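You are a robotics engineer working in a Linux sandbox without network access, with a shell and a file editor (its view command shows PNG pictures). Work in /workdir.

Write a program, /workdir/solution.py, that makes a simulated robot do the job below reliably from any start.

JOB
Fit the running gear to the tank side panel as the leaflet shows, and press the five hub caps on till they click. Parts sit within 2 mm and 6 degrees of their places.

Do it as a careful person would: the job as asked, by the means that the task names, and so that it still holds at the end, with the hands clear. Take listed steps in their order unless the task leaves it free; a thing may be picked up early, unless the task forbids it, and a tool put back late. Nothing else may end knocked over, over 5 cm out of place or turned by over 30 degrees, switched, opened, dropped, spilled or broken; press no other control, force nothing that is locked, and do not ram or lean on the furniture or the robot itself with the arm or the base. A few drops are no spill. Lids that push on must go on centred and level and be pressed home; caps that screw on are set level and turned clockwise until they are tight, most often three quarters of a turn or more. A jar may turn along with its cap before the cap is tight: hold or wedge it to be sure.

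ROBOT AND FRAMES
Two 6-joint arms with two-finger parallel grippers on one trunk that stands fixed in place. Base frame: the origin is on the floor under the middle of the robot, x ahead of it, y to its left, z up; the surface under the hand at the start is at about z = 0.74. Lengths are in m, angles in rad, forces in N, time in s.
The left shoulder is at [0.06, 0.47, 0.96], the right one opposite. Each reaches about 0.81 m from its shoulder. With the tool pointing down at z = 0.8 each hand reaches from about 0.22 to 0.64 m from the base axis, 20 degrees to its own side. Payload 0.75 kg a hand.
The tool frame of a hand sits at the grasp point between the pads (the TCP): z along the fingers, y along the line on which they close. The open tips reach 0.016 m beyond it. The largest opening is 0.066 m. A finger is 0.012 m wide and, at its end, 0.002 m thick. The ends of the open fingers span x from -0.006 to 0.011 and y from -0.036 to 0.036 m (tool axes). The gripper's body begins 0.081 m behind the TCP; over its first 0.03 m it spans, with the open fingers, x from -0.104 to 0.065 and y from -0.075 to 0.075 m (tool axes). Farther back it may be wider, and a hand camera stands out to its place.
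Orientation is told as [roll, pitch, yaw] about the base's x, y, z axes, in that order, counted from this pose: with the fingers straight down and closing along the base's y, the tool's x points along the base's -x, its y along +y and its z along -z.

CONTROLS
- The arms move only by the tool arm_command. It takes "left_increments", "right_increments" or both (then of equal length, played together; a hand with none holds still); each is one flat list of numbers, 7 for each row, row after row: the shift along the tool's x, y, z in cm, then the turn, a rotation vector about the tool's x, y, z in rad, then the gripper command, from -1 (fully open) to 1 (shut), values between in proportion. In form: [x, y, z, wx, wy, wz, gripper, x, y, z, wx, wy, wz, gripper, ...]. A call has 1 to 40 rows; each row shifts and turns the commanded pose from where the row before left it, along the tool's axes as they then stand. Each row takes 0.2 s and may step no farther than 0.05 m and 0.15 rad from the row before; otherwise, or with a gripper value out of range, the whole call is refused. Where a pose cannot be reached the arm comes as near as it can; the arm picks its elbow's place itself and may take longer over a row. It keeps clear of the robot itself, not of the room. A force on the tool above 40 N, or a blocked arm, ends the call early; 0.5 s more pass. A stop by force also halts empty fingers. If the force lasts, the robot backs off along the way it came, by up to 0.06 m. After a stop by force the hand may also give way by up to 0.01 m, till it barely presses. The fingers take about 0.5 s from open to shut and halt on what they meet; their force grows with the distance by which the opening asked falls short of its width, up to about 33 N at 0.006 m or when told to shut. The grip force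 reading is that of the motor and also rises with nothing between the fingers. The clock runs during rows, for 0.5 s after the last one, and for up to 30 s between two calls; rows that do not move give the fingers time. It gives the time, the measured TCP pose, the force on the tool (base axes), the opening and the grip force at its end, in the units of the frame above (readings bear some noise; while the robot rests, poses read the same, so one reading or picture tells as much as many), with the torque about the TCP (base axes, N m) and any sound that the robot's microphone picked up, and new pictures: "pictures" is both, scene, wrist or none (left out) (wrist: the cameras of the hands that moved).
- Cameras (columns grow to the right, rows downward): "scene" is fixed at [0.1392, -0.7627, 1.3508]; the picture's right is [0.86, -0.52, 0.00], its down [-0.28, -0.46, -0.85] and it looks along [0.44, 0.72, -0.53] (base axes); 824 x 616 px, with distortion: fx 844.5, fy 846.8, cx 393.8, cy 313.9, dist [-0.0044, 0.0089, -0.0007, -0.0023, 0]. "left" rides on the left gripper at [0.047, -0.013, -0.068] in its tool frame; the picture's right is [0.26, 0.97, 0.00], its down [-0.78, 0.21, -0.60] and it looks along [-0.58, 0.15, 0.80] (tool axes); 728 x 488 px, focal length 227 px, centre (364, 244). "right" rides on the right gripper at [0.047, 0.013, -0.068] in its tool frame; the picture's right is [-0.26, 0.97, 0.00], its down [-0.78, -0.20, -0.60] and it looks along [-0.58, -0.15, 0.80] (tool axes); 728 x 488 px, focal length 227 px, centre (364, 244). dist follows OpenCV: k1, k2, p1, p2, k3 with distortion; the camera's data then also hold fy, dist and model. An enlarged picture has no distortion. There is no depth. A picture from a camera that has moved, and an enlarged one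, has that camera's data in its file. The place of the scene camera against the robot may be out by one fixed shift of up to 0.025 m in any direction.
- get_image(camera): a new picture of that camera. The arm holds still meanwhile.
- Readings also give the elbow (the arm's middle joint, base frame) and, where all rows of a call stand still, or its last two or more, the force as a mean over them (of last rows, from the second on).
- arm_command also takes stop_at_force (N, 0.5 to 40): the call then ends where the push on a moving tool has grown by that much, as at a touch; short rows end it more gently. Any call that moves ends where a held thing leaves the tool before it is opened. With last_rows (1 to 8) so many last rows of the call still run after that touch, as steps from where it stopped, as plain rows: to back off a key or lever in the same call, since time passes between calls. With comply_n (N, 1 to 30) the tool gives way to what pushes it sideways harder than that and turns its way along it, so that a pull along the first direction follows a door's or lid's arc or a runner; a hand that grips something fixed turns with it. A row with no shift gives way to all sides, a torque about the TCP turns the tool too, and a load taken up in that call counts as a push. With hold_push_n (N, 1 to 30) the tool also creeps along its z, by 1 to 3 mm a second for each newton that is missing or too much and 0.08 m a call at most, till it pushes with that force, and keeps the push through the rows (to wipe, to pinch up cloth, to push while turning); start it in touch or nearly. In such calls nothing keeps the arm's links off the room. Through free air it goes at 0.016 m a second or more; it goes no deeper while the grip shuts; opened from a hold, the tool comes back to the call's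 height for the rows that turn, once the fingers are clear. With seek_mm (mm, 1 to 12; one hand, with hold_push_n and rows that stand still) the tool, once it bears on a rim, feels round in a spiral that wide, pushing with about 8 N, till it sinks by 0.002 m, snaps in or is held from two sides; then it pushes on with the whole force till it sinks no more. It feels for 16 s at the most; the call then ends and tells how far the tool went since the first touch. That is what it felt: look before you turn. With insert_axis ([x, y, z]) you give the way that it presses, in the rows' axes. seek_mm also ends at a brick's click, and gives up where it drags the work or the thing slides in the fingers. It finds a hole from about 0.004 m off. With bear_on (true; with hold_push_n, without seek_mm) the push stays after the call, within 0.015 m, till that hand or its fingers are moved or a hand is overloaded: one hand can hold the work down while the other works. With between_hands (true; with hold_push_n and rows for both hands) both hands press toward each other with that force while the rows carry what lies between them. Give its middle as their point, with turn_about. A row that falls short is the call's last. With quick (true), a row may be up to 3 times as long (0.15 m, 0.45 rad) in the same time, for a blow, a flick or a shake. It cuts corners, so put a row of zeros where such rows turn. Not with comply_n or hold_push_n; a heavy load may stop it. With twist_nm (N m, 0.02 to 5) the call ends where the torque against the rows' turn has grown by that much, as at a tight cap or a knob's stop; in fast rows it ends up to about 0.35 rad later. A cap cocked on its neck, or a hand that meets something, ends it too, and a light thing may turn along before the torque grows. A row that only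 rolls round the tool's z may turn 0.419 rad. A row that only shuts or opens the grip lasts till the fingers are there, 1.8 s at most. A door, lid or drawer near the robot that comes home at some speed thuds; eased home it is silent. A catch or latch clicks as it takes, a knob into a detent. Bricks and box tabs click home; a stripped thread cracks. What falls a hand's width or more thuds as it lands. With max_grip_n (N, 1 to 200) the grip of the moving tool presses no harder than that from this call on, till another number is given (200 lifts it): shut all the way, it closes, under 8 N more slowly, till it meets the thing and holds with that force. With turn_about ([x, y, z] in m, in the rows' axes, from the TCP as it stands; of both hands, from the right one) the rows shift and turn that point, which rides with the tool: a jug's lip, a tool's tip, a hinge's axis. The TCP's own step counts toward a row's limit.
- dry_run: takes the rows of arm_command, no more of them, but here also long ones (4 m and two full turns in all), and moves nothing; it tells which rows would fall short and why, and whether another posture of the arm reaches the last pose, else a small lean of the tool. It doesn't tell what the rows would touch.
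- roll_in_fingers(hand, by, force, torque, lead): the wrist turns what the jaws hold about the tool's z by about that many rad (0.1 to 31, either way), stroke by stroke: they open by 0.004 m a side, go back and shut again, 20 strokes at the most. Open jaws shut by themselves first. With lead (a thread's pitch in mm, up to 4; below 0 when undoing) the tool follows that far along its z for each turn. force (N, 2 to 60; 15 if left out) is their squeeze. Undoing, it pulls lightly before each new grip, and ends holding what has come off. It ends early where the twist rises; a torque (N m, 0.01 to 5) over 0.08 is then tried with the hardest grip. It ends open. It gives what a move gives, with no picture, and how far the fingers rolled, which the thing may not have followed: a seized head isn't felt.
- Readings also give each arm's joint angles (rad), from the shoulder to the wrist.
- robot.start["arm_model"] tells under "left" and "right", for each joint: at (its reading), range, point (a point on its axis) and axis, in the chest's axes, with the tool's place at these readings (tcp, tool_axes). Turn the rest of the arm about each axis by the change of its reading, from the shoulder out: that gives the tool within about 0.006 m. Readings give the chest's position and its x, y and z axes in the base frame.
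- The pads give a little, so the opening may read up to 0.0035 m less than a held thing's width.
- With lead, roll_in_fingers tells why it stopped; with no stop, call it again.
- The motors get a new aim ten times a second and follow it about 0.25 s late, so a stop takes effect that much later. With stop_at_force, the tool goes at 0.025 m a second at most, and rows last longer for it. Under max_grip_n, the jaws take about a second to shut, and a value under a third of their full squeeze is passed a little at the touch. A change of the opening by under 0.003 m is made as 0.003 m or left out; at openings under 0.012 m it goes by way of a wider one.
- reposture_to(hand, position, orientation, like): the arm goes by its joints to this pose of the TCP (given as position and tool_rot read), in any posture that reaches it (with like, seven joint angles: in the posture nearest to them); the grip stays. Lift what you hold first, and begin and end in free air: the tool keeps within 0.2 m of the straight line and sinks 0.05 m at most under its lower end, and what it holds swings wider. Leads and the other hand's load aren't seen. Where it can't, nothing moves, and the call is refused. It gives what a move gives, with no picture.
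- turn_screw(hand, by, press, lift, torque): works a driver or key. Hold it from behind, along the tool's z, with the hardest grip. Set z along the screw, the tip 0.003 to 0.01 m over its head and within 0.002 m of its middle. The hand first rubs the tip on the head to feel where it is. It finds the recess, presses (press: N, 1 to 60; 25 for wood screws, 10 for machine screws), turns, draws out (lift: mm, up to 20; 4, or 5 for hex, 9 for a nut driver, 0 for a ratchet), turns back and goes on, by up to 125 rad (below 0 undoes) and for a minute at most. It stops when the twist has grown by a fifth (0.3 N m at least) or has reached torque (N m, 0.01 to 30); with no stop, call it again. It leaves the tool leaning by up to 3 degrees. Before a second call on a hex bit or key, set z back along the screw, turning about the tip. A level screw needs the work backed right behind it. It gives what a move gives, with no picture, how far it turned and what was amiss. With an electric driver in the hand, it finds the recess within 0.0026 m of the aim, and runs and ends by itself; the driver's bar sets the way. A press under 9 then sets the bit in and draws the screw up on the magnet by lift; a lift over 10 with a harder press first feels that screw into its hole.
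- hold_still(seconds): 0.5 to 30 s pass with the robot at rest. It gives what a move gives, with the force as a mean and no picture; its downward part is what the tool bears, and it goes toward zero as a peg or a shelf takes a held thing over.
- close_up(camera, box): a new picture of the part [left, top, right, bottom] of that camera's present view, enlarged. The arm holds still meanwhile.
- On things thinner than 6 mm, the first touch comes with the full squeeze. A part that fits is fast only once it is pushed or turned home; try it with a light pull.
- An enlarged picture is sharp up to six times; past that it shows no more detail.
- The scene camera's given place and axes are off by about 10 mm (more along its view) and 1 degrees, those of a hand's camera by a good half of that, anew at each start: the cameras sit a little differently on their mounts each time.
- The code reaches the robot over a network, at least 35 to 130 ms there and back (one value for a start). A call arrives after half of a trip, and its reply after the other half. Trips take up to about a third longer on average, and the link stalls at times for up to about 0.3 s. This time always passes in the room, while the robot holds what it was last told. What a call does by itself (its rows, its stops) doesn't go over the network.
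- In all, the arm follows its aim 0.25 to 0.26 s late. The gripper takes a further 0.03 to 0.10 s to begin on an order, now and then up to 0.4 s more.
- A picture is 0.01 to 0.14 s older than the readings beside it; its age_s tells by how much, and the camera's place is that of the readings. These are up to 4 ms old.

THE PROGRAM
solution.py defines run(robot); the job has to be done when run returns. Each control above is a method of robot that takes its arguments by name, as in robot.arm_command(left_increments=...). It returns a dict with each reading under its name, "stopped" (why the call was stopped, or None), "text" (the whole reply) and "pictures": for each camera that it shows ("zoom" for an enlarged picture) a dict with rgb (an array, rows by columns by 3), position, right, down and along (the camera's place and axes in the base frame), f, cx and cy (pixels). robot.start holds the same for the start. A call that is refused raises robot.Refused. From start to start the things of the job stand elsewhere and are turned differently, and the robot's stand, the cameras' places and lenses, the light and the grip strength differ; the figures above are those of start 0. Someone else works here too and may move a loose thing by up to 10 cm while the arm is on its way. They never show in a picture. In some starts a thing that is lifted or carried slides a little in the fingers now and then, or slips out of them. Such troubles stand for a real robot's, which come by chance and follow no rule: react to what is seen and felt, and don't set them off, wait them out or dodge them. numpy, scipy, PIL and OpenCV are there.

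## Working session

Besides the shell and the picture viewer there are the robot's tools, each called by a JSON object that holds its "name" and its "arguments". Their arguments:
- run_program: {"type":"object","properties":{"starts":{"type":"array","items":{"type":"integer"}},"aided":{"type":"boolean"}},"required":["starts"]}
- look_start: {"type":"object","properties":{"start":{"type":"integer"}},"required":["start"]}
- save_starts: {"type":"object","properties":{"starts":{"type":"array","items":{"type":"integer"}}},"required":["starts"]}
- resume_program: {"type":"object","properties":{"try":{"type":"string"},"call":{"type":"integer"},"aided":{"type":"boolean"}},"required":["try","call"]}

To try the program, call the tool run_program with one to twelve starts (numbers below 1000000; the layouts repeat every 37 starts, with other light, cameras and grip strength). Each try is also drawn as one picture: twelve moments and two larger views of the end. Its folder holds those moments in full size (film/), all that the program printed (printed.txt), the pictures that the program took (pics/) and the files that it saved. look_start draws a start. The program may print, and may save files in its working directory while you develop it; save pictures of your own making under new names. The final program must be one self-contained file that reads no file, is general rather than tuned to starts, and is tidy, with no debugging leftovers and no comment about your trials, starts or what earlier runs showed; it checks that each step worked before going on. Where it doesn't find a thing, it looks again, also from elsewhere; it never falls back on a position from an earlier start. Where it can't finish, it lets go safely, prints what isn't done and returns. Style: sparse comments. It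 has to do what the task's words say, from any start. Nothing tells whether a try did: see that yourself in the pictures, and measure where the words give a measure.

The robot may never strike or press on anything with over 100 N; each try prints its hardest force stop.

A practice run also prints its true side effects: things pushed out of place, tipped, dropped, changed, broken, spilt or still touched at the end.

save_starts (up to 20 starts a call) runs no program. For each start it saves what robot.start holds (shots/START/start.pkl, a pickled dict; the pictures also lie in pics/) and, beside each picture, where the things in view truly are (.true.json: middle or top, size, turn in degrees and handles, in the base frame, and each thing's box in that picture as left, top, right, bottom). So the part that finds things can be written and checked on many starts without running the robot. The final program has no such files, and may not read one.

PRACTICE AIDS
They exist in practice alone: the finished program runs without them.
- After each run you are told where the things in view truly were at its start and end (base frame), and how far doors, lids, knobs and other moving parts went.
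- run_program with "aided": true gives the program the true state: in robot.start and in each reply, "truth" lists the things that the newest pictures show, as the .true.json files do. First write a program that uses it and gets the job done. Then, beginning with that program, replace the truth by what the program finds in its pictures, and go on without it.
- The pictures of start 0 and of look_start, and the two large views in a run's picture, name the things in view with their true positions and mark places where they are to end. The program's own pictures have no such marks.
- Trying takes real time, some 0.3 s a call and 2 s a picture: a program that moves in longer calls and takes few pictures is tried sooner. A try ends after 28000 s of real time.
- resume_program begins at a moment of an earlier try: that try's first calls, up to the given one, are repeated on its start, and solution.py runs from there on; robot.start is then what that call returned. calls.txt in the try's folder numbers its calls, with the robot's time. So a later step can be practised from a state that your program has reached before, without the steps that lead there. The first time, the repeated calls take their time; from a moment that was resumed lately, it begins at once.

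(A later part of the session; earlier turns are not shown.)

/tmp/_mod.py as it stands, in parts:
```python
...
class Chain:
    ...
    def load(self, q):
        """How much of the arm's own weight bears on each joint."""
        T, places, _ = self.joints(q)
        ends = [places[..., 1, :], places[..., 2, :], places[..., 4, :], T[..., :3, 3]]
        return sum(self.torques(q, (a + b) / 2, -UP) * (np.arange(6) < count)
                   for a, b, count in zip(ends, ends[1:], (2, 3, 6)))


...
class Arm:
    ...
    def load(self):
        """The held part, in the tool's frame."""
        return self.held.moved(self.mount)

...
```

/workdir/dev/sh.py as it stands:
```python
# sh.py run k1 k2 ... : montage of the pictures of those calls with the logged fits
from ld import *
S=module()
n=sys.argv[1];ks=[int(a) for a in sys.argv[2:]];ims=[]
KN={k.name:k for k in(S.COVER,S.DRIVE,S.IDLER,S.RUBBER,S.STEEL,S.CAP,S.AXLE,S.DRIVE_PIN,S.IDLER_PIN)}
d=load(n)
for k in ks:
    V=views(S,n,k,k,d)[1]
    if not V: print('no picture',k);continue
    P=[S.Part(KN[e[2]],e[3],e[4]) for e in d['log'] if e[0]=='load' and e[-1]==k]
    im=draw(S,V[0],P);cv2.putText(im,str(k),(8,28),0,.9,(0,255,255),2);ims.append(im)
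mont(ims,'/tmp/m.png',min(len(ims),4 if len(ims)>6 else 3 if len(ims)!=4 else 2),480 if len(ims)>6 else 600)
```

```bash
cd /workdir/runs/022_start102; grep -v '^    ' log.txt | cut -c1-220 | grep -n -B32 -A12 'heard crash'
```

```text
83-  seen [-0.24  0.34  0.22] share 0.89 tool off [-0.47 -0.6  54.48] # 219
84-  seen [ 0.37 -0.42  0.24] share 0.91 tool off [ 1.87  0.39 21.42] # 222
85-  seen [ 0.04 -0.05  0.36] share 0.90 tool off [1.53 0.81 7.02] # 225
86-  grip [ 1.16  1.17 -0.66]
87-  load [ 2.49 -0.1   7.87] [13.47 -0.07] share 0.87  w 50.2 at [-52.05 127.06  55.57] tilt 0.1 # 231
88-mount rubber-tyred wheel [ 56.17 116.85   9.  ] cost 0.8 0 [-0.71  1.17  0.78 -0.13  1.06  0.74]
89-  load [ 2.54 -0.1   7.83] [13.51 -0.07] share 0.88  w 50.2 at [ 56.87 118.79  56.85] tilt 0.3 # 234
90-  over [ 0.92  1.74 19.85]
91-  load [ 2.54 -0.1   7.82] [13.52 -0.08] share 0.88  w 50.2 at [ 56.55 118.41  46.83] tilt 0.4 # 237
92-  over [0.6  1.35 9.83]
93-  load [ 2.54 -0.09  7.83] [13.52 -0.12] share 0.87  w 50.2 at [ 57.27 117.82  41.41] tilt 0.3 # 240
94-  over [1.32 0.76 4.41]
95-  load [ 2.54 -0.1   7.83] [13.51 -0.09] share 0.87  w 50.2 at [ 55.4  117.23  36.85] tilt 0.2 # 243
96-  over [-0.55  0.18 -0.15]
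97-  load [ 2.55 -0.1   7.83] [13.53 -0.11] share 0.88  w 50.2 at [ 56.44 116.41  27.56] tilt 0.3 # 246
98-  in [ 0.49 -0.64 -9.44]
99-  SEATED rubber-tyred wheel [-0.31  0.17  0.28] tilt 0.3 0.88 # 251
100-pick rubber-tyred wheel [ -70.29 -315.45   11.  ] [0. 0. 1.] right cost 0.9 pitch 0 skew 0.00 [ 0.36  0.56  2.01 -0.06  0.56 -0.01] # 251
101-  seen [-0.2   0.01  0.4 ] share 0.88 tool off [ 0.29 -1.92 54.82] # 255
102-  seen [0.07 0.   0.28] share 0.90 tool off [ 1.17 -0.11 21.23] # 258
103-  seen [ 0.01 -0.01  0.24] share 0.93 tool off [0.47 0.6  8.55] # 261
104-  grip [0.26 0.55 0.81]
105-  load [3.36 0.38 8.74] [0.39 0.07] share 0.91  w 50.2 at [ -72.48 -314.71   57.27] tilt 0.5 # 267
106-mount rubber-tyred wheel [  56.7  -111.95    9.  ] cost 0.4 0 [ 0.64  1.05  0.99 -0.05  1.08 -0.58]
107-  load [3.41 0.34 8.69] [0.4  0.09] share 0.88  w 50.2 at [  57.8  -111.04   56.95] tilt 0.3 # 270
108-  over [ 1.35  1.08 19.95]
109-  load [3.4  0.34 8.69] [0.38 0.06] share 0.89  w 50.2 at [  57.89 -111.46   47.3 ] tilt 0.2 # 273
110-  over [ 1.44  0.66 10.3 ]
111-  load [3.4  0.33 8.7 ] [0.38 0.08] share 0.89  w 50.2 at [  56.25 -112.67   41.63] tilt 0.2 # 276
112-  over [-0.2  -0.55  4.63]
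113-  load [3.4  0.34 8.7 ] [0.39 0.08] share 0.89  w 50.2 at [  55.82 -112.16   25.68] tilt 0.2 # 279
114-  in [ -0.64  -0.04 -11.32]
115:  heard crash # 280
116-STOPPED right stopped in row 3 (right hand): the held thing left the tool; the commanded pose is now the measured one [] # 280
117-SETBACK the hand was stopped None
118-mount rubber-tyred wheel [  56.7  -111.95    9.  ] cost 0.9 0 [ 0.64  1.05  1.   -0.06  1.08  0.84]
119-  kept -0.003 0.23
120-  load [3.32 0.4  8.85] [0.41 0.1 ] share 0.23  w 27.3 at [  51.93 -115.78   47.07] tilt 2.0 # 285
121-  over [-4.53 -3.65 10.07]
122-  kept -0.004 0.23
123-  load [3.32 0.4  8.85] [0.41 0.1 ] share 0.23  w 27.0 at [  55.28 -113.41   42.49] tilt 0.8 # 288
124-  over [-1.17 -1.29  5.49]
125-  kept -0.002 0.23
126-  load [3.32 0.4  8.85] [0.41 0.1 ] share 0.23  w 27.0 at [  56.91 -112.46   41.84] tilt 0.2 # 291
127-  over [ 0.46 -0.34  4.84]
```

```bash
cd /workdir/dev; cat t32.py; python3 t32.py 022_start102 274 282 2>&1 | cut -c1-600; grep -l 'heard crash' ../runs/*/log.txt; grep -il 'crash' ../runs/*/calls.txt ../runs/*/printed.txt
```

```text
import pickle,sys
d=pickle.load(open('/workdir/runs/%s/log.pkl'%sys.argv[1],'rb'))
full=len(sys.argv)>4
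for k in range(int(sys.argv[2]),int(sys.argv[3])+1):
    n,kw,r=d['calls'][k-1]
    if full: print(k,n,kw,'\n',r['text'][:1200]);continue
    a='left' if 'left_increments' in kw else 'right'
    print(k,n,r.get('time_s'),'heard',r.get('heard'),r.get('stopped'),(r.get(a+'_contact_force'),r.get(a+'_finger_force'),len(kw[a+'_increments'])//7) if n=='arm_command' else [l for l in r['text'].split('\n') if 'heard' in l or 'snap' in l])
274 arm_command 387.8 heard None None ([1.3, 1.0, 3.3], 32.5, 2)
275 get_image None heard None None []
276 close_up None heard None None []
277 arm_command 390.1 heard None None ([2.4, 1.7, 4.0], 33.6, 7)
278 get_image None heard None None []
279 close_up None heard None None []
280 arm_command 391.8 heard crash stopped in row 3 (right hand): the held thing left the tool; the commanded pose is now the measured one ([-8.3, -6.5, -0.9], 33.1, 5)
281 arm_command 393.4 heard None None ([1.1, 0.9, -8.7], 32.6, 5)
282 reposture_to 394.2 heard None None []
../runs/016_start83/log.txt
../runs/022_start102/log.txt
../runs/017_start83/printed.txt
```

```bash
cd /workdir/dev; python3 sh.py 022_start102 275 276 278 279 284 285
```

```text
(no output)
```

View /tmp/m.png

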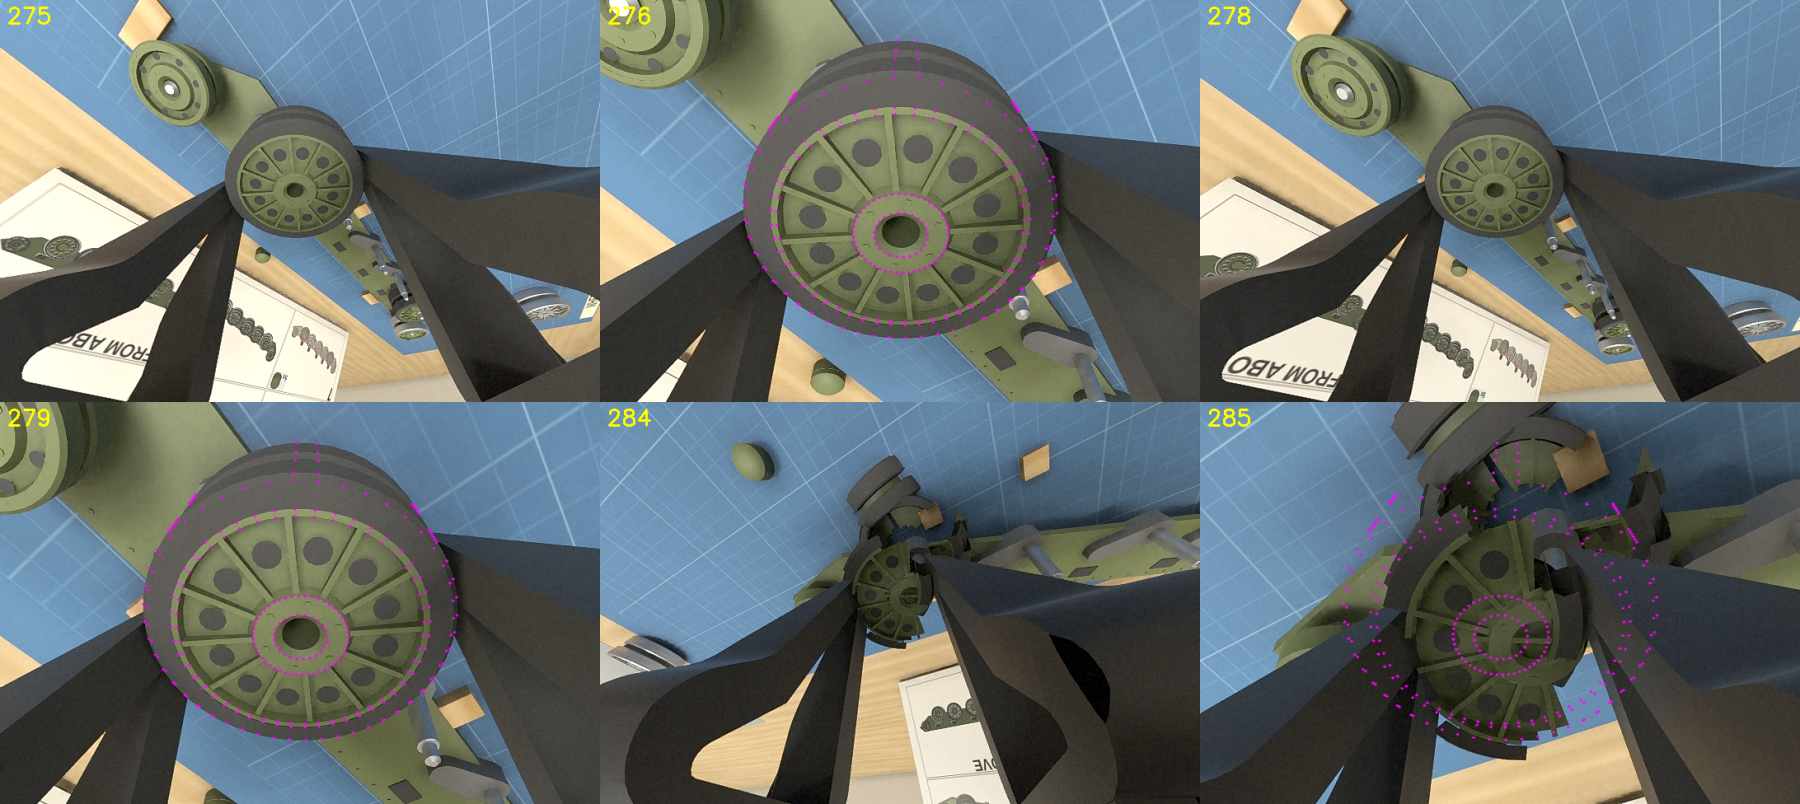

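```bash
cd /workdir/dev; cat t44.py; python3 t44.py 022 016 2>&1 | cut -c1-200 | head -70; cat ../runs/017_start83/printed.txt | cut -c1-250 | head -40; ls ../runs
```

```text
import glob,re,sys,numpy as np
np.set_printoptions(precision=1,suppress=True)
V=lambda s:np.array([float(x) for x in s.split()])
for r in sorted(sum([glob.glob('/workdir/runs/%s_*'%a) for a in sys.argv[1:]],[])):
    last=None;out=[]
    for l in open(r+'/log.txt').read().split('\n')[:700]:
        if l.startswith('pick'): last=None;kind=l.split()[1];prev='pick'
        m=re.match(r'  load \[(.*?)\] \[(.*?)\] share (\S+).*# (\d+)',l)
        if m:
            v,a=V(m[1]),V(m[2])
            if last is not None and (np.linalg.norm(v-last[0])>1.5 or abs(a[0]-last[1][0])>4): out.append('%s#%s %s d%s a%.0f'%(kind[:3],m[4],prev,v-last[0],a[0]-last[1][0]))
            if last is None and v[2]>(12 if kind in('drive','idler','rubber-tyred','steel-rimmed') else 17): out.append('%s#%s first %s'%(kind[:3],m[4],v))
            last=v,a
        elif l.strip(): prev=l.split()[0]
    print(r[-11:],' | '.join(out)[:330])
016_start75 
016_start76 dri#177 first [ 2.8 -0.2 12.2] | dri#189 kept d[ 0.2 -0.  -0.7] a10 | dri#202 kept d[-0.1  0.  -0.6] a8 | dri#303 kept d[-0.4 -0.1 -0.9] a15 | dri#322 kept d[-0.7 -0.  -0.5] a12 | dri#326 
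016_start77 hub#596 kept d[-1.8  0.   2.9] a-4
016_start78 hub#592 kept d[-0.1 -0.  -0.1] a5 | hub#595 kept d[-1.1 -0.  -0.8] a24 | hub#612 kept d[-0.1 -0.  -1.6] a9
016_start79 hub#536 kept d[ 0.7 -0.2  2. ] a-2 | hub#573 kept d[ 0.6  0.  -1.4] a2
016_start80 fin#142 kept d[ 0.4 -0.1 -0.8] a6 | ste#356 kept d[-0.2  0.   3.7] a2
016_start81 hub#588 kept d[ 0. -0.  0.] a9 | hub#612 kept d[ 0.3  0.  -0.6] a-8
016_start82 dri#203 kept d[ 0.1  0.  -0.5] a5 | hub#793 kept d[-0.  -0.  -0.4] a-8 | hub#909 kept d[-0.  -0.  -1.8] a-5
016_start83 rub#829 kept d[-0.6  0.1 -0.9] a-7 | rub#842 kept d[ 0.9  0.1 -0.8] a-16
016_start84 
016_start85 
016_start86 rub#252 kept d[ 1.2 -0.   6.4] a-1 | hub#700 kept d[-1.5 -0.3  1.8] a-3
22_start100 
22_start101 dri#251 first [ 0.  -0.1 12.3]
22_start102 
22_start103 ste#377 kept d[1.3 0.  5.6] a0
22_start104 
22_start105 
22_start106 ste#380 kept d[-1.5  0.1  0.1] a-2
22_start107 hub#478 kept d[0.3 0.1 2.6] a1
22_start108 
022_start93 hub#130 first [ 7.2  0.2 17. ] | hub#133 kept d[0.  0.1 1.1] a5 | dri#249 first [ 4.8 -0.3 14.8] | ste#438 kept d[-0.7 -0.2  2.1] a4 | ste#481 first [ 4.  -0.3 14.9]
022_start97 
022_start99 ste#363 first [ 5.  -0.  16.7]
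503.9 [0.5906, 0.0675, 0.7969] [1.6, -1.1, 2.2] 0.0029 crash stopped in row 2 (left hand): the held thing left the tool; the commanded pose is now the measured one
002_start1
004_start22
005_start0
006_start17
006_start22
007_start36
008_start18
009_start43
010_start54
011_start37
011_start42
012_start38
012_start49
012_start51
012_start61
012_start68
012_start69
013_start13
014_start13
014_start37
015_start13
016_start75
016_start76
016_start77
016_start78
016_start79
016_start80
016_start81
016_start82
016_start83
016_start84
016_start85
016_start86
017_start83
018_start83
019_start83
020_start83
021_start87
021_start88
021_start89
021_start90
021_start91
021_start92
021_start93
021_start94
021_start95
021_start96
021_start97
021_start98
022_start100
022_start101
022_start102
022_start103
022_start104
022_start105
022_start106
022_start107
022_start108
022_start93
022_start97
022_start99
```

```bash
cd /workdir/dev; grep -v '^    ' ../runs/016_start83/log.txt | cut -c1-200 | grep -B16 -A3 'heard crash'; python3 t32.py 022_start102 277 277 f | cut -c1-900;  python3 t32.py 022_start102 280 280 f | cut -c1-1200
```

```text
  seen [-0.56 -0.68 -1.04] share 0.85 tool off [ 0.47  0.81 54.77] # 258
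  seen [0.67 0.65 0.15] share 0.85 tool off [ 1.83  2.18 19.38] # 261
  seen [ 0.07 -0.01  0.24] share 0.84 tool off [0.45 0.3  6.52] # 264
  grip [-0.4   0.38 -0.5 ]
  load [1.24 0.   9.21] [31.48 -0.04] share 0.85 UNFIXED w 50.6 at [148.82 302.49  57.35] tilt 0.1 # 270
mount rubber-tyred wheel [ 56.25 116.77   9.  ] cost 4.2 0.005 [-0.76  1.35  0.49  0.46  0.95 -0.96]
  load [ 1.22 -0.01  9.22] [31.42 -0.05] share 0.84  w 50.6 at [ 51.35 113.4   56.81] tilt 0.4 # 273
  over [-4.9  -3.37 19.81]
  load [ 1.23 -0.01  9.21] [31.43 -0.04] share 0.84  w 50.6 at [ 53.36 116.05  46.09] tilt 0.4 # 276
  over [-2.89 -0.72  9.09]
  load [ 1.24 -0.01  9.2 ] [31.42 -0.03] share 0.84  w 50.6 at [ 55.09 116.46  40.84] tilt 0.1 # 279
  over [-1.16 -0.31  3.84]
  load [ 1.24 -0.01  9.19] [31.42 -0.04] share 0.86  w 50.6 at [ 55.29 116.31  38.97] tilt 0.1 # 282
  over [-0.96 -0.46  1.97]
  load [ 1.24 -0.01  9.2 ] [31.41 -0.04] share 0.83  w 50.6 at [ 56.06 116.44  38.62] tilt 0.1 # 285
  over [-0.19 -0.33  1.62]
  heard crash # 286
STOPPED left stopped in row 2 (left hand): the held thing left the tool; the commanded pose is now the measured one [] # 286
SETBACK the part has left the fingers [0.05 0.12 0.05]
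  SEATED rubber-tyred wheel [-0.96  1.68 -0.28] tilt 1.3 0.31 # 292
277 arm_command {'right_increments': [-0.009902074772528708, 0.014907476095726846, 0.25634930907223463, -1.8019068090939186e-05, -0.0004292160877491071, -0.00048336863103330875, 1.0, -0.008754998220679433, 0.015634346805992738, 0.25620122334620854, -1.871039967205042e-05, -0.0004296988931897388, -0.0004811808222088389, 1.0, -0.00760926405159474, 0.01636081644308396, 0.2560457387786541, -1.938706482313688e-05, -0.0004301727358546369, -0.00047898946197485977, 1.0, -0.006464905943759369, 0.017086861490545058, 0.2558828654967482, -2.0049063183852353e-05, -0.0004306375993507519, -0.0004767946774694387, 1.0, -0.00532195750302996, 0.01781245844930668, 0.2557126138589272, -2.0696395163111736e-05, -0.000431093467775552, -0.00047459659580934406, 1.0, -0.004180452261809582, 0.018537583838873495, 0.2555349944548202, -2.132906193408505e-05, -0.00043154032572387263, -0.0004723953440869644, 1.0, -4.683
 time_s: 390.1
left_position: [0.247, 0.4052, 1.0147]
left_tool_rot: [0.023, 0.047, -0.415]
left_contact_force: [3.3, -1.3, -0.2]
left_wrist_torque: [-0.08, -0.04, -0.02]
left_width: 0.0653
left_finger_force: 0.0
left_joint angles: [0.36, -0.497, 0.0, 2.194, -0.026, 1.491, -0.056]
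left_elbow: [-0.025, 0.5021, 1.252]
right_position: [0.4923, -0.1557, 0.7924]
right_tool_rot: [-0.051, 0.014, 1.25]
right_contact_force: [2.4, 1.7, 4.0]
right_wrist_torque: [-0.09, 0.26, -0.05]
right_width: 0.0502
right_finger_force: 33.6
right_joint angles: [0.648, 0.82, 0.0, 1.196, -0.056, 1.11, -0.579]
right_elbow: [0.2671, -0.313, 1.1211]
right joints allow a turn about the tool's z of: [3.491, -2.443]
chest position: [0.0001, -0.0001, 0.9601]
chest axes: [[1.0, 0.0, 0.0], [0.0, 1.0, 0.0], [0.0, 0.0, 1.0]]
280 arm_command {'right_increments': [-0.014953447956005984, 0.019530783357846193, 0.42893462380975134, -0.00013094295766672627, -0.000183923106940978, -0.00044012501983846527, 1.0, -0.012050416726796208, 0.02151057812771473, 0.4288104553000882, -0.00013377246111434432, -0.00018579274980879462, -0.0004382580276004858, 1.0, -0.009149041125892064, 0.023489176210633733, 0.4286574084619965, -0.00013658800676179833, -0.00018765348139306644, -0.0004363619588835272, 1.0, -0.006249517021830742, 0.025466442342469975, 0.4284755083286518, -0.00013938938762561785, -0.0001895051631632925, -0.00043443696042031024, 1.0, -1.734723475976807e-15, 0.0, 0.0, 5.797687733381171e-19, -2.6008254496743673e-18, -4.58163602086304e-17, 1.0]} 
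 time_s: 391.8
left_position: [0.2469, 0.4052, 1.0147]
left_tool_rot: [0.023, 0.047, -0.415]
left_contact_force: [0.3, -0.1, 1.1]
left_wrist_torque: [-0.01, 0.14, -0.03]
left_width: 0.0653
left_finger_force: 0.0
left_joint angles: [0.36, -0.497, 0.0, 2.194, -0.026, 1.491, -0.056]
left_elbow: [-0.025, 0.5021, 1.252]
right_position: [0.4991, -0.1614, 0.7849]
right_tool_rot: [-0.06, 0.007, 1.248]
right_contact_force: [-8.3, -6.5, -0.9]
right_wrist_torque: [0.09, -0.24, 0.01]
right_width: 0.027
right_finger_force: 33.1
right_joint angles: [0.632, 0.834, 0.0, 1.196, -0.059, 1.084, -0.59]
right_elbow: [0.272, -0.3151, 1.117]
right joints allow a turn about the tool's z of: [3.665, -2.443]
chest position: [0.0002, -0.0001, 0.9601]
chest axes: [[1.0, 0.0, -0.0001], [0.0, 1.0, 0.0], [0.0001, 0.0, 1.0]]
heard: crash
stopped in row 3 (right hand): the held thing left the tool; the commanded pose is now the measured one
```

```bash
cd /workdir/dev; sed -n 275,284p ../runs/022_start102/calls.txt | cut -c1-120; cat > /workdir/solution.py <<'E'
import numpy as np
ROW=[-0.0106,0.0225,0.4287,-0.000135,-0.000187,-0.000437,1.0]
def run(robot):
    print([t for t in robot.start.get('truth',[])])
    rng=np.random.default_rng(0)
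    r=robot.arm_command(right_increments=ROW*4+[0,0,0,0,0,0,1])
    print(r['time_s'],r['right_position'],r['right_contact_force'],r.get('heard'),r['stopped'])
    if r['stopped']: return
    down=np.array(ROW[:6]);up=-down
    for i in range(150):
        r=robot.arm_command(right_increments=list(np.r_[up,1])*4+[0,0,0,0,0,0,1]+list(np.r_[down,1])*4+[0,0,0,0,0,0,1])
        if i%10==0 or r['stopped'] or r.get('heard'): print(i,r['time_s'],r['right_position'],r['right_contact_force'],r.get('heard'),r['stopped'])
        if r['stopped']: return
E
```

```text
275 387.9 s get_image
276 388.1 s close_up
277 390.1 s arm_command
278 390.1 s get_image
279 390.3 s close_up
280 391.8 s arm_command
281 393.4 s arm_command
282 394.2 s reposture_to
283 397.8 s arm_command
284 397.9 s get_image
```

{"name": "resume_program", "arguments": {"try": "022_start102", "call": 279, "aided": true}}

```text
start 102: the program ran to its end; ended at 392 s after 1 calls; force stops 0; side effects: gear wheel broken; gear side is still touched; bit~0/0 is still touched; bit~0/5 is still touched; picture: runs/023_start102/film.png
truly, at the start (base frame, m): rubber-tyred road wheel middle [0.365, -0.365, 0.759], turned -125.0 degrees; steel-rimmed road wheel middle [0.368, 0.187, 0.759], turned 67.0 degrees; steel-rimmed road wheel middle [0.481, -0.458, 0.757], turned -128.0 degrees; steel-rimmed road wheel middle [0.405, 0.308, 0.759], turned -180.0 degrees; rubber-tyred road wheel middle [0.382, 0.076, 0.759], turned 78.0 degrees; final drive cover middle [0.41, -0.028, 0.753], turned -45.0 degrees; drive wheel middle [0.277, -0.038, 0.756], turned -87.0 degrees; small idler wheel middle [0.438, -0.305, 0.758], turned -38.0 degrees; hub cap middle [0.338, 0.251, 0.754], turned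 -143.0 degrees; hub cap middle [0.595, -0.083, 0.746], turned -174.0 degrees; hub cap middle [0.31, 0.012, 0.754], turned -37.0 degrees; hub cap middle [0.355, -0.277, 0.754], turned -5.0 degrees; hub cap middle [0.416, -0.217, 0.754], turned 34.0 degrees; wheels project board middle [0.435, -0.05, 0.746], turned -90.0 degrees; tank side panel middle [0.507, -0.05, 0.766], turned -90.0 degrees; wheels leaflet middle [0.731, -0.033, 0.873], turned -87.0 degrees
truly, at the end (base frame, m): rubber-tyred road wheel middle [-8.65, 6.95, -59.989], turned -77.0 degrees; steel-rimmed road wheel middle [0.368, 0.187, 0.759], turned 67.0 degrees; steel-rimmed road wheel middle [0.48, -0.458, 0.757], turned -127.0 degrees; steel-rimmed road wheel middle [0.405, 0.308, 0.759], turned -180.0 degrees; rubber-tyred road wheel middle [0.496, 0.068, 0.771], turned 51.0 degrees; final drive cover middle [0.521, 0.12, 0.762], turned -31.0 degrees; drive wheel middle [0.521, 0.12, 0.777], turned 34.0 degrees; small idler wheel middle [0.512, -0.217, 0.77], turned -33.0 degrees; hub cap middle [0.338, 0.251, 0.754], turned -143.0 degrees; hub cap middle [0.595, -0.083, 0.746], turned -174.0 degrees; hub cap middle [0.31, 0.012, 0.754], turned -37.0 degrees; hub cap middle [0.354, -0.277, 0.754], turned -5.0 degrees; hub cap middle [0.415, -0.217, 0.754], turned 33.0 degrees; tank side panel middle [0.509, -0.048, 0.769], turned -92.0 degrees; wheels project board middle [0.434, -0.05, 0.746], turned -90.0 degrees; wheels leaflet middle [0.731, -0.033, 0.873], turned -87.0 degrees
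 'rubber-tyred road wheel', 'centre': [0.49, -0.162, 0.784], 'size': [0.052, 0.052, 0.022], 'yaw': -77.0, 'tilt': 0, 'foot_top_z': [0.773, 0.795]}, {'name': 'steel-rimmed road wheel', 'centre': [0.368, 0.187, 0.759], 'size': [0.05, 0.05, 0.022], 'yaw': 67.0, 'tilt': 0, 'foot_top_z': [0.748, 0.77]}, {'name': 'steel-rimmed road wheel', 'centre': [0.481, -0.458, 0.757], 'size': [0.05, 0.05, 0.022], 'yaw': -128.0, 'tilt': 16, 'foot_top_z': [0.737, 0.777]}, {'name': 'steel-rimmed road wheel', 'centre': [0.405, 0.308, 0.759], 'size': [0.05, 0.05, 0.022], 'yaw': -180.0, 'tilt': 0, 'foot_top_z': [0.748, 0.77]}, {'name': 'rubber-tyred road wheel', 'centre': [0.49, 0.066, 0.768], 'size': [0.052, 0.052, 0.022], 'yaw': 53.0, 'tilt': 0, 'foot_top_z': [0.757, 0.779]}, {'name': 'final drive cover', 'centre': [0.514, 0.118, 0.757], 'size': [0.034, 0.034, 0.01], 'yaw': -30.0, 'tilt': 0, 'foot_top_z': [0.752, 0.762]}, {'name': 'drive wheel', 'centre': [0.515, 0.118, 0.772], 'size': [0.04, 0.04, 0.02], 'yaw': 36.0, 'tilt': 0, 'foot_top_z': [0.762, 0.782]}, {'name': 'small idler wheel', 'centre': [0.515, -0.218, 0.769], 'size': [0.031, 0.031, 0.02], 'yaw': -28.0, 'tilt': 0, 'foot_top_z': [0.759, 0.779]}, {'name': 'hub cap', 'centre': [0.338, 0.251, 0.754], 'size': [0.016, 0.016, 0.012], 'yaw': -143.0, 'tilt': 0, 'foot_top_z': [0.748, 0.76]}, {'name': 'hub cap', 'centre': [0.595, -0.083, 0.746], 'size': [0.016, 0.016, 0.012], 'yaw': -174.0, 'tilt': 0, 'foot_top_z': [0.74, 0.752]}, {'name': 'hub cap', 'centre': [0.31, 0.012, 0.754], 'size': [0.016, 0.016, 0.012], 'yaw': -37.0, 'tilt': 0, 'foot_top_z': [0.748, 0.76]}, {'name': 'hub cap', 'centre': [0.355, -0.277, 0.754], 'size': [0.016, 0.016, 0.012], 'yaw': -5.0, 'tilt': 0, 'foot_top_z': [0.748, 0.76]}, {'name': 'hub cap', 'centre': [0.416, -0.217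, 0.754], 'size': [0.016, 0.016, 0.012], 'yaw': 34.0, 'tilt': 0, 'foot_top_z': [0.748, 0.76]}, {'name': 'tank side panel', 'centre': [0.507, -0.05, 0.766], 'size': [0.38, 0.047, 0.037], 'yaw': -90.0, 'tilt': 0, 'foot_top_z': [0.748, 0.785]}, {'name': 'wheels project board', 'centre': [0.435, -0.05, 0.746], 'size': [0.8, 0.3, 0.013], 'yaw': -90.0, 'tilt': 0, 'foot_top_z': [0.74, 0.753]}, {'name': 'wheels leaflet', 'centre': [0.731, -0.033, 0.873], 'size': [0.42, 0.193, 0.265], 'yaw': -87.0, 'tilt': 0, 'foot_top_z': [0.74, 1.005]}]
391.6 [0.4989, -0.1612, 0.7845] [1.8, 0.4, 0.5] crash stopped in row 3 (right hand): the held thing left the tool; the commanded pose is now the measured one
```

```bash
cat > /workdir/solution.py <<'E'
import numpy as np
ROW=np.array([-0.0106,0.0225,0.4287,-0.000135,-0.000187,-0.000437])
def run(robot):
    for i in range(32):
        r=robot.arm_command(right_increments=list(ROW/8)+[1]+[0,0,0,0,0,0,1],pictures='wrist' if i%4==3 else 'none')
        T=[(t['centre'],t.get('tilt')) for t in r.get('truth',[]) if t['name'].startswith('tank') or (t['name'].startswith('rubber') and t['centre'][1]<0)] if i%4==3 else ''
        print(i,r['right_position'],r['right_contact_force'],r['right_width'],r['right_finger_force'],r.get('heard'),r['stopped'],T)
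        if r['stopped']: return
E
```

```text
(no output)
```

{"name": "resume_program", "arguments": {"try": "022_start102", "call": 279, "aided": true}}

```text
start 102: the program ran to its end; ended at 392 s after 2 calls; force stops 0; side effects: gear wheel broken; gear side is still touched; bit~0/0 is still touched; bit~0/1 is still touched; bit~0/5 is still touched; picture: runs/024_start102/film.png
truly, at the start (base frame, m): rubber-tyred road wheel middle [0.365, -0.365, 0.759], turned -125.0 degrees; steel-rimmed road wheel middle [0.368, 0.187, 0.759], turned 67.0 degrees; steel-rimmed road wheel middle [0.481, -0.458, 0.757], turned -128.0 degrees; steel-rimmed road wheel middle [0.405, 0.308, 0.759], turned -180.0 degrees; rubber-tyred road wheel middle [0.382, 0.076, 0.759], turned 78.0 degrees; final drive cover middle [0.41, -0.028, 0.753], turned -45.0 degrees; drive wheel middle [0.277, -0.038, 0.756], turned -87.0 degrees; small idler wheel middle [0.438, -0.305, 0.758], turned -38.0 degrees; hub cap middle [0.338, 0.251, 0.754], turned -143.0 degrees; hub cap middle [0.595, -0.083, 0.746], turned -174.0 degrees; hub cap middle [0.31, 0.012, 0.754], turned -37.0 degrees; hub cap middle [0.355, -0.277, 0.754], turned -5.0 degrees; hub cap middle [0.416, -0.217, 0.754], turned 34.0 degrees; wheels project board middle [0.435, -0.05, 0.746], turned -90.0 degrees; tank side panel middle [0.507, -0.05, 0.766], turned -90.0 degrees; wheels leaflet middle [0.731, -0.033, 0.873], turned -87.0 degrees
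truly, at the end (base frame, m): rubber-tyred road wheel middle [-8.65, 6.95, -59.989], turned -77.0 degrees; steel-rimmed road wheel middle [0.368, 0.187, 0.759], turned 67.0 degrees; steel-rimmed road wheel middle [0.481, -0.458, 0.757], turned -128.0 degrees; steel-rimmed road wheel middle [0.405, 0.308, 0.759], turned -180.0 degrees; rubber-tyred road wheel middle [0.491, 0.068, 0.769], turned 53.0 degrees; final drive cover middle [0.519, 0.119, 0.764], turned -32.0 degrees; drive wheel middle [0.515, 0.119, 0.779], turned 35.0 degrees; small idler wheel middle [0.508, -0.217, 0.777], turned -33.0 degrees; hub cap middle [0.338, 0.251, 0.754], turned -143.0 degrees; hub cap middle [0.595, -0.083, 0.746], turned -174.0 degrees; hub cap middle [0.31, 0.012, 0.754], turned -37.0 degrees; hub cap middle [0.355, -0.277, 0.754], turned -5.0 degrees; hub cap middle [0.416, -0.217, 0.754], turned 34.0 degrees; tank side panel middle [0.505, -0.049, 0.772], turned -91.0 degrees; wheels project board middle [0.435, -0.05, 0.746], turned -90.0 degrees; wheels leaflet middle [0.731, -0.033, 0.873], turned -87.0 degrees
0 [0.492, -0.156, 0.7904] [-6.0, -4.8, 2.4] 0.0403 0.0 crash None 
1 [0.4948, -0.1572, 0.7911] [-6.4, -6.2, -0.5] 0.0255 33.2 None stopped in row 1 (right hand): the held thing left the tool; the commanded pose is now the measured one
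```

```bash
cat > /workdir/solution.py <<'E'
import numpy as np
ROW=np.array([-0.0106,0.0225,0.4287,-0.000135,-0.000187,-0.000437])
def show(tag,r):
    print(tag,r['time_s'],r['right_position'],r['right_contact_force'],r['right_wrist_torque'],r['right_width'],r['right_finger_force'],r.get('heard'),r['stopped'])
    return r['stopped'] or r.get('heard')
def run(robot):
    for i in range(3):
        if show('still',robot.hold_still(seconds=1.0)): return
    for i in range(3):
        if show('zero',robot.arm_command(right_increments=[0,0,0,0,0,0,1]*2)): return
    for i in range(25):
        if show(i,robot.arm_command(right_increments=list(ROW/40)+[1]+[0,0,0,0,0,0,1])): return
E
```

```text
(no output)
```

{"name": "resume_program", "arguments": {"try": "022_start102", "call": 279}}

```text
start 102: the program ran to its end; ended at 397 s after 4 calls; force stops 0; side effects: gear wheel broken; gear side is still touched; bit~0/0 is still touched; bit~0/1 is still touched; picture: runs/025_start102/film.png
truly, at the start (base frame, m): rubber-tyred road wheel middle [0.365, -0.365, 0.759], turned -125.0 degrees; steel-rimmed road wheel middle [0.368, 0.187, 0.759], turned 67.0 degrees; steel-rimmed road wheel middle [0.481, -0.458, 0.757], turned -128.0 degrees; steel-rimmed road wheel middle [0.405, 0.308, 0.759], turned -180.0 degrees; rubber-tyred road wheel middle [0.382, 0.076, 0.759], turned 78.0 degrees; final drive cover middle [0.41, -0.028, 0.753], turned -45.0 degrees; drive wheel middle [0.277, -0.038, 0.756], turned -87.0 degrees; small idler wheel middle [0.438, -0.305, 0.758], turned -38.0 degrees; hub cap middle [0.338, 0.251, 0.754], turned -143.0 degrees; hub cap middle [0.595, -0.083, 0.746], turned -174.0 degrees; hub cap middle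 [0.31, 0.012, 0.754], turned -37.0 degrees; hub cap middle [0.355, -0.277, 0.754], turned -5.0 degrees; hub cap middle [0.416, -0.217, 0.754], turned 34.0 degrees; wheels project board middle [0.435, -0.05, 0.746], turned -90.0 degrees; tank side panel middle [0.507, -0.05, 0.766], turned -90.0 degrees; wheels leaflet middle [0.731, -0.033, 0.873], turned -87.0 degrees
truly, at the end (base frame, m): rubber-tyred road wheel middle [-8.65, 6.95, -59.989], turned -77.0 degrees; steel-rimmed road wheel middle [0.368, 0.187, 0.759], turned 67.0 degrees; steel-rimmed road wheel middle [0.481, -0.458, 0.757], turned -128.0 degrees; steel-rimmed road wheel middle [0.405, 0.308, 0.759], turned -180.0 degrees; rubber-tyred road wheel middle [0.493, 0.066, 0.77], turned 52.0 degrees; final drive cover middle [0.519, 0.117, 0.761], turned -31.0 degrees; drive wheel middle [0.518, 0.117, 0.776], turned 30.0 degrees; small idler wheel middle [0.512, -0.218, 0.772], turned -31.0 degrees; hub cap middle [0.338, 0.251, 0.754], turned -143.0 degrees; hub cap middle [0.595, -0.083, 0.746], turned -174.0 degrees; hub cap middle [0.31, 0.012, 0.754], turned -37.0 degrees; hub cap middle [0.355, -0.277, 0.754], turned -5.0 degrees; hub cap middle [0.416, -0.217, 0.754], turned 34.0 degrees; tank side panel middle [0.508, -0.05, 0.769], turned -91.0 degrees; wheels project board middle [0.435, -0.05, 0.746], turned -90.0 degrees; wheels leaflet middle [0.731, -0.033, 0.873], turned -87.0 degrees
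still 391.9 [0.4922, -0.1554, 0.792] [1.5, 1.6, 3.5] [-0.09, 0.23, -0.07] 0.0502 32.9 None None
still 393.4 [0.4923, -0.1556, 0.7915] [1.8, 0.7, 3.4] [-0.06, 0.23, -0.03] 0.0502 33.0 None None
still 395.0 [0.4922, -0.1557, 0.7912] [0.6, 1.2, 2.5] [-0.06, 0.2, -0.05] 0.0502 33.0 None None
zero 396.8 [0.4955, -0.1583, 0.7915] [-8.8, -6.5, -0.4] [0.12, -0.25, -0.01] 0.0168 32.4 crash stopped in row 2 (right hand): the held thing left the tool; the commanded pose is now the measured one
```

```bash
cd /workdir/dev; python3 - <<'E'
import pickle
d=pickle.load(open('/workdir/runs/016_start83/log.pkl','rb'))
for k in (283,286):
    n,kw,r=d['calls'][k-1];print(k,n,r['left_position'],r['left_contact_force'],r['left_width'],[round(x,2) for x in kw['left_increments'][:3]],len(kw['left_increments'])//7)
E
cat > /workdir/solution.py <<'E'
import numpy as np
ROW=np.array([-0.0106,0.0225,0.4287,-0.000135,-0.000187,-0.000437])
def show(tag,r,always=True):
    bad=r['stopped'] or r.get('heard')
    if always or bad: print(tag,r['time_s'],r['right_position'],r['right_contact_force'],r['right_width'],r['right_finger_force'],r.get('heard'),r['stopped'])
    return bad
def run(robot):
    rng=np.random.default_rng(0);Z=[0,0,0,0,0,0,1]
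    for grip in (10,200):
        if show('grip',robot.arm_command(right_increments=Z*3,max_grip_n=grip)): return
        off=np.zeros(6)
        for i in range(40):
            r=robot.arm_command(right_increments=(list(ROW/4)+[1])*5+Z)
            if show('down %d'%i,r,i%13==0): return
            new=np.r_[rng.uniform(-.06,.06,2),0,0,0,rng.uniform(-.1,.1)]
            r=robot.arm_command(right_increments=(list(-ROW/2)+[1])*6+(list(ROW/4+(new-off)/7)+[1])*7+Z);off=new
            if show('up %d'%i,r,i%13==0): return
E
```

```text
283 arm_command [0.5896, 0.0683, 0.8046] [-11.9, 12.3, 2.3] 0.0506 [-0.0, 0.02, 0.09] 2
286 arm_command [0.5909, 0.0682, 0.7957] [2.1, -2.2, 1.3] 0.0043 [0.7, 0.01, 1.17] 2
```

{"name": "resume_program", "arguments": {"try": "022_start102", "call": 279}}

```text
start 102: the program ran to its end; ended at 604 s after 84 calls; force stops 0; side effects: gear wheel broken; gear side is still touched; bit~0/1 is still touched; bit~0/4 is still touched; picture: runs/026_start102/film.png
truly, at the start (base frame, m): rubber-tyred road wheel middle [0.365, -0.365, 0.759], turned -125.0 degrees; steel-rimmed road wheel middle [0.368, 0.187, 0.759], turned 67.0 degrees; steel-rimmed road wheel middle [0.481, -0.458, 0.757], turned -128.0 degrees; steel-rimmed road wheel middle [0.405, 0.308, 0.759], turned -180.0 degrees; rubber-tyred road wheel middle [0.382, 0.076, 0.759], turned 78.0 degrees; final drive cover middle [0.41, -0.028, 0.753], turned -45.0 degrees; drive wheel middle [0.277, -0.038, 0.756], turned -87.0 degrees; small idler wheel middle [0.438, -0.305, 0.758], turned -38.0 degrees; hub cap middle [0.338, 0.251, 0.754], turned -143.0 degrees; hub cap middle [0.595, -0.083, 0.746], turned -174.0 degrees; hub cap middle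 [0.31, 0.012, 0.754], turned -37.0 degrees; hub cap middle [0.355, -0.277, 0.754], turned -5.0 degrees; hub cap middle [0.416, -0.217, 0.754], turned 34.0 degrees; wheels project board middle [0.435, -0.05, 0.746], turned -90.0 degrees; tank side panel middle [0.507, -0.05, 0.766], turned -90.0 degrees; wheels leaflet middle [0.731, -0.033, 0.873], turned -87.0 degrees
truly, at the end (base frame, m): rubber-tyred road wheel middle [-8.65, 6.95, -59.989], turned -70.0 degrees; steel-rimmed road wheel middle [0.36, 0.181, 0.759], turned 66.0 degrees; steel-rimmed road wheel middle [0.463, -0.474, 0.756], turned -119.0 degrees; steel-rimmed road wheel middle [0.4, 0.3, 0.759], turned 179.0 degrees; rubber-tyred road wheel middle [0.478, 0.056, 0.774], turned 52.0 degrees; final drive cover middle [0.501, 0.107, 0.759], turned -32.0 degrees; drive wheel middle [0.503, 0.107, 0.774], turned 35.0 degrees; small idler wheel middle [0.496, -0.229, 0.771], turned -30.0 degrees; hub cap middle [0.332, 0.245, 0.754], turned -145.0 degrees; hub cap middle [0.595, -0.083, 0.746], turned -174.0 degrees; hub cap middle [0.297, 0.007, 0.754], turned -39.0 degrees; hub cap middle [0.337, -0.282, 0.754], turned -6.0 degrees; hub cap middle [0.399, -0.223, 0.754], turned 32.0 degrees; tank side panel middle [0.491, -0.061, 0.77], turned -91.0 degrees; wheels project board middle [0.42, -0.058, 0.746], turned -92.0 degrees; wheels leaflet middle [0.731, -0.033, 0.873], turned -87.0 degrees
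grip 391.5 [0.4922, -0.1554, 0.7913] [3.2, 2.8, 2.3] 0.0505 11.6 None None
down 0 393.3 [0.4922, -0.1555, 0.787] [1.1, 0.2, 3.8] 0.0505 11.5 None None
up 0 396.6 [0.4912, -0.1557, 0.787] [8.0, 5.1, 0.8] 0.0505 11.4 None None
down 13 460.4 [0.4856, -0.1594, 0.7777] [1.9, 1.2, 3.2] 0.0505 11.4 None None
up 13 463.7 [0.484, -0.16, 0.7779] [6.8, 6.5, -1.1] 0.0505 11.2 None None
down 26 527.5 [0.4808, -0.1619, 0.7755] [1.0, 1.1, 11.0] 0.0505 11.2 None None
up 26 530.8 [0.48, -0.1624, 0.7755] [-1.9, -1.3, 1.4] 0.0505 11.0 None None
down 39 594.5 [0.4771, -0.164, 0.7741] [0.8, 0.4, 13.9] 0.0505 11.3 None None
up 39 598.1 [0.4765, -0.1642, 0.7741] [6.7, 5.6, 11.4] 0.0505 11.2 None None
grip 599.3 [0.4764, -0.1642, 0.7741] [8.3, 6.1, 8.7] 0.0502 31.4 None None
down 0 601.1 [0.4765, -0.1642, 0.774] [4.0, 4.9, 15.6] 0.0502 31.6 None None
up 0 604.5 [0.4803, -0.1671, 0.7754] [4.4, 3.6, 5.8] 0.0493 28.6 crash None
```

```bash
cat > /workdir/solution.py <<'E'
import numpy as np
ROW=np.array([-0.0106,0.0225,0.4287,-0.000135,-0.000187,-0.000437])
def show(tag,r,always=True):
    bad=r['stopped'] or r.get('heard')
    if always or bad: print(tag,r['time_s'],r['right_position'],r['right_tool_rot'],r['right_width'],r['right_finger_force'],r.get('heard'),r['stopped'])
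    return bad
def run(robot):
    rng=np.random.default_rng(0);Z=[0,0,0,0,0,0,1]
    show('grip',robot.arm_command(right_increments=Z*3,max_grip_n=10))
    show('lift',robot.arm_command(right_increments=(list(-ROW)+[1])*12+Z))
    for grip,wob in ((10,0),(10,1),(200,0),(200,1)):
        if show('grip %d %d'%(grip,wob),robot.arm_command(right_increments=Z*3,max_grip_n=grip)): return
        off=np.zeros(6)
        for i in range(9):
            r=robot.arm_command(right_increments=(list(ROW/4)+[1])*5+Z)
            new=wob*np.r_[rng.uniform(-.06,.06,2),0,0,0,rng.uniform(-.1,.1)]
            r=robot.arm_command(right_increments=(list(-ROW/2)+[1])*6+(list(ROW/4+(new-off)/7)+[1])*7+Z);off=new
            if show('up %d'%i,r,i%4==0): return
E
```

```text
(no output)
```

{"name": "resume_program", "arguments": {"try": "022_start102", "call": 279}}

```text
start 102: the program ran to its end; ended at 585 s after 78 calls; force stops 0; side effects: gear wheel is still touched; picture: runs/027_start102/film.png
truly, at the start (base frame, m): rubber-tyred road wheel middle [0.365, -0.365, 0.759], turned -125.0 degrees; steel-rimmed road wheel middle [0.368, 0.187, 0.759], turned 67.0 degrees; steel-rimmed road wheel middle [0.481, -0.458, 0.757], turned -128.0 degrees; steel-rimmed road wheel middle [0.405, 0.308, 0.759], turned -180.0 degrees; rubber-tyred road wheel middle [0.382, 0.076, 0.759], turned 78.0 degrees; final drive cover middle [0.41, -0.028, 0.753], turned -45.0 degrees; drive wheel middle [0.277, -0.038, 0.756], turned -87.0 degrees; small idler wheel middle [0.438, -0.305, 0.758], turned -38.0 degrees; hub cap middle [0.338, 0.251, 0.754], turned -143.0 degrees; hub cap middle [0.595, -0.083, 0.746], turned -174.0 degrees; hub cap middle [0.31,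 0.012, 0.754], turned -37.0 degrees; hub cap middle [0.355, -0.277, 0.754], turned -5.0 degrees; hub cap middle [0.416, -0.217, 0.754], turned 34.0 degrees; wheels project board middle [0.435, -0.05, 0.746], turned -90.0 degrees; tank side panel middle [0.507, -0.05, 0.766], turned -90.0 degrees; wheels leaflet middle [0.731, -0.033, 0.873], turned -87.0 degrees
truly, at the end (base frame, m): rubber-tyred road wheel middle [0.463, -0.18, 0.805], turned -75.0 degrees; steel-rimmed road wheel middle [0.368, 0.187, 0.759], turned 67.0 degrees; steel-rimmed road wheel middle [0.481, -0.458, 0.757], turned -128.0 degrees; steel-rimmed road wheel middle [0.405, 0.308, 0.759], turned -180.0 degrees; rubber-tyred road wheel middle [0.493, 0.061, 0.769], turned 51.0 degrees; final drive cover middle [0.519, 0.112, 0.76], turned -32.0 degrees; drive wheel middle [0.518, 0.112, 0.775], turned 35.0 degrees; small idler wheel middle [0.509, -0.224, 0.779], turned -29.0 degrees; hub cap middle [0.338, 0.251, 0.754], turned -143.0 degrees; hub cap middle [0.595, -0.083, 0.746], turned -174.0 degrees; hub cap middle [0.31, 0.012, 0.754], turned -37.0 degrees; hub cap middle [0.355, -0.277, 0.754], turned -5.0 degrees; hub cap middle [0.416, -0.217, 0.754], turned 34.0 degrees; tank side panel middle [0.506, -0.056, 0.772], turned -92.0 degrees; wheels project board middle [0.435, -0.05, 0.746], turned -90.0 degrees; wheels leaflet middle [0.731, -0.033, 0.873], turned -87.0 degrees
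grip 391.5 [0.4922, -0.1554, 0.7913] [-0.052, 0.012, 1.251] 0.0505 11.6 None None
lift 394.7 [0.4864, -0.1615, 0.8233] [-0.033, 0.044, 1.249] 0.0505 11.5 None None
grip 10 0 395.9 [0.4866, -0.1613, 0.8238] [-0.035, 0.042, 1.25] 0.0505 11.4 None None
up 0 401.0 [0.4878, -0.1597, 0.8304] [-0.037, 0.037, 1.248] 0.0505 11.2 None None
up 4 421.7 [0.4849, -0.1603, 0.8296] [-0.039, 0.035, 1.25] 0.0505 11.3 None None
up 8 442.3 [0.482, -0.1617, 0.8266] [-0.04, 0.038, 1.255] 0.0505 11.2 None None
grip 10 1 443.5 [0.4819, -0.1617, 0.8266] [-0.04, 0.038, 1.255] 0.0505 11.3 None None
up 0 448.6 [0.4813, -0.1628, 0.826] [-0.042, 0.042, 1.232] 0.0505 11.3 None None
up 4 469.4 [0.4814, -0.1624, 0.8264] [-0.045, 0.038, 1.292] 0.0505 10.7 None None
up 8 490.1 [0.4787, -0.1631, 0.825] [-0.042, 0.047, 1.34] 0.0505 11.4 None None
grip 200 0 491.3 [0.4781, -0.1637, 0.8249] [-0.038, 0.051, 1.348] 0.0502 31.9 None None
up 0 496.4 [0.4779, -0.1637, 0.8252] [-0.038, 0.052, 1.349] 0.0502 30.9 None None
up 4 517.1 [0.4744, -0.1662, 0.8195] [-0.035, 0.056, 1.356] 0.0502 31.4 None None
up 8 537.7 [0.4717, -0.168, 0.817] [-0.035, 0.056, 1.358] 0.0502 31.6 None None
grip 200 1 538.9 [0.4717, -0.1681, 0.817] [-0.035, 0.056, 1.358] 0.0502 31.8 None None
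up 0 544.1 [0.4704, -0.1697, 0.8172] [-0.035, 0.065, 1.31] 0.0502 31.4 None None
up 4 564.7 [0.4681, -0.1716, 0.8137] [-0.04, 0.066, 1.277] 0.0502 30.9 None None
up 8 585.4 [0.4658, -0.1732, 0.8123] [-0.038, 0.07, 1.284] 0.0502 31.5 None None
```

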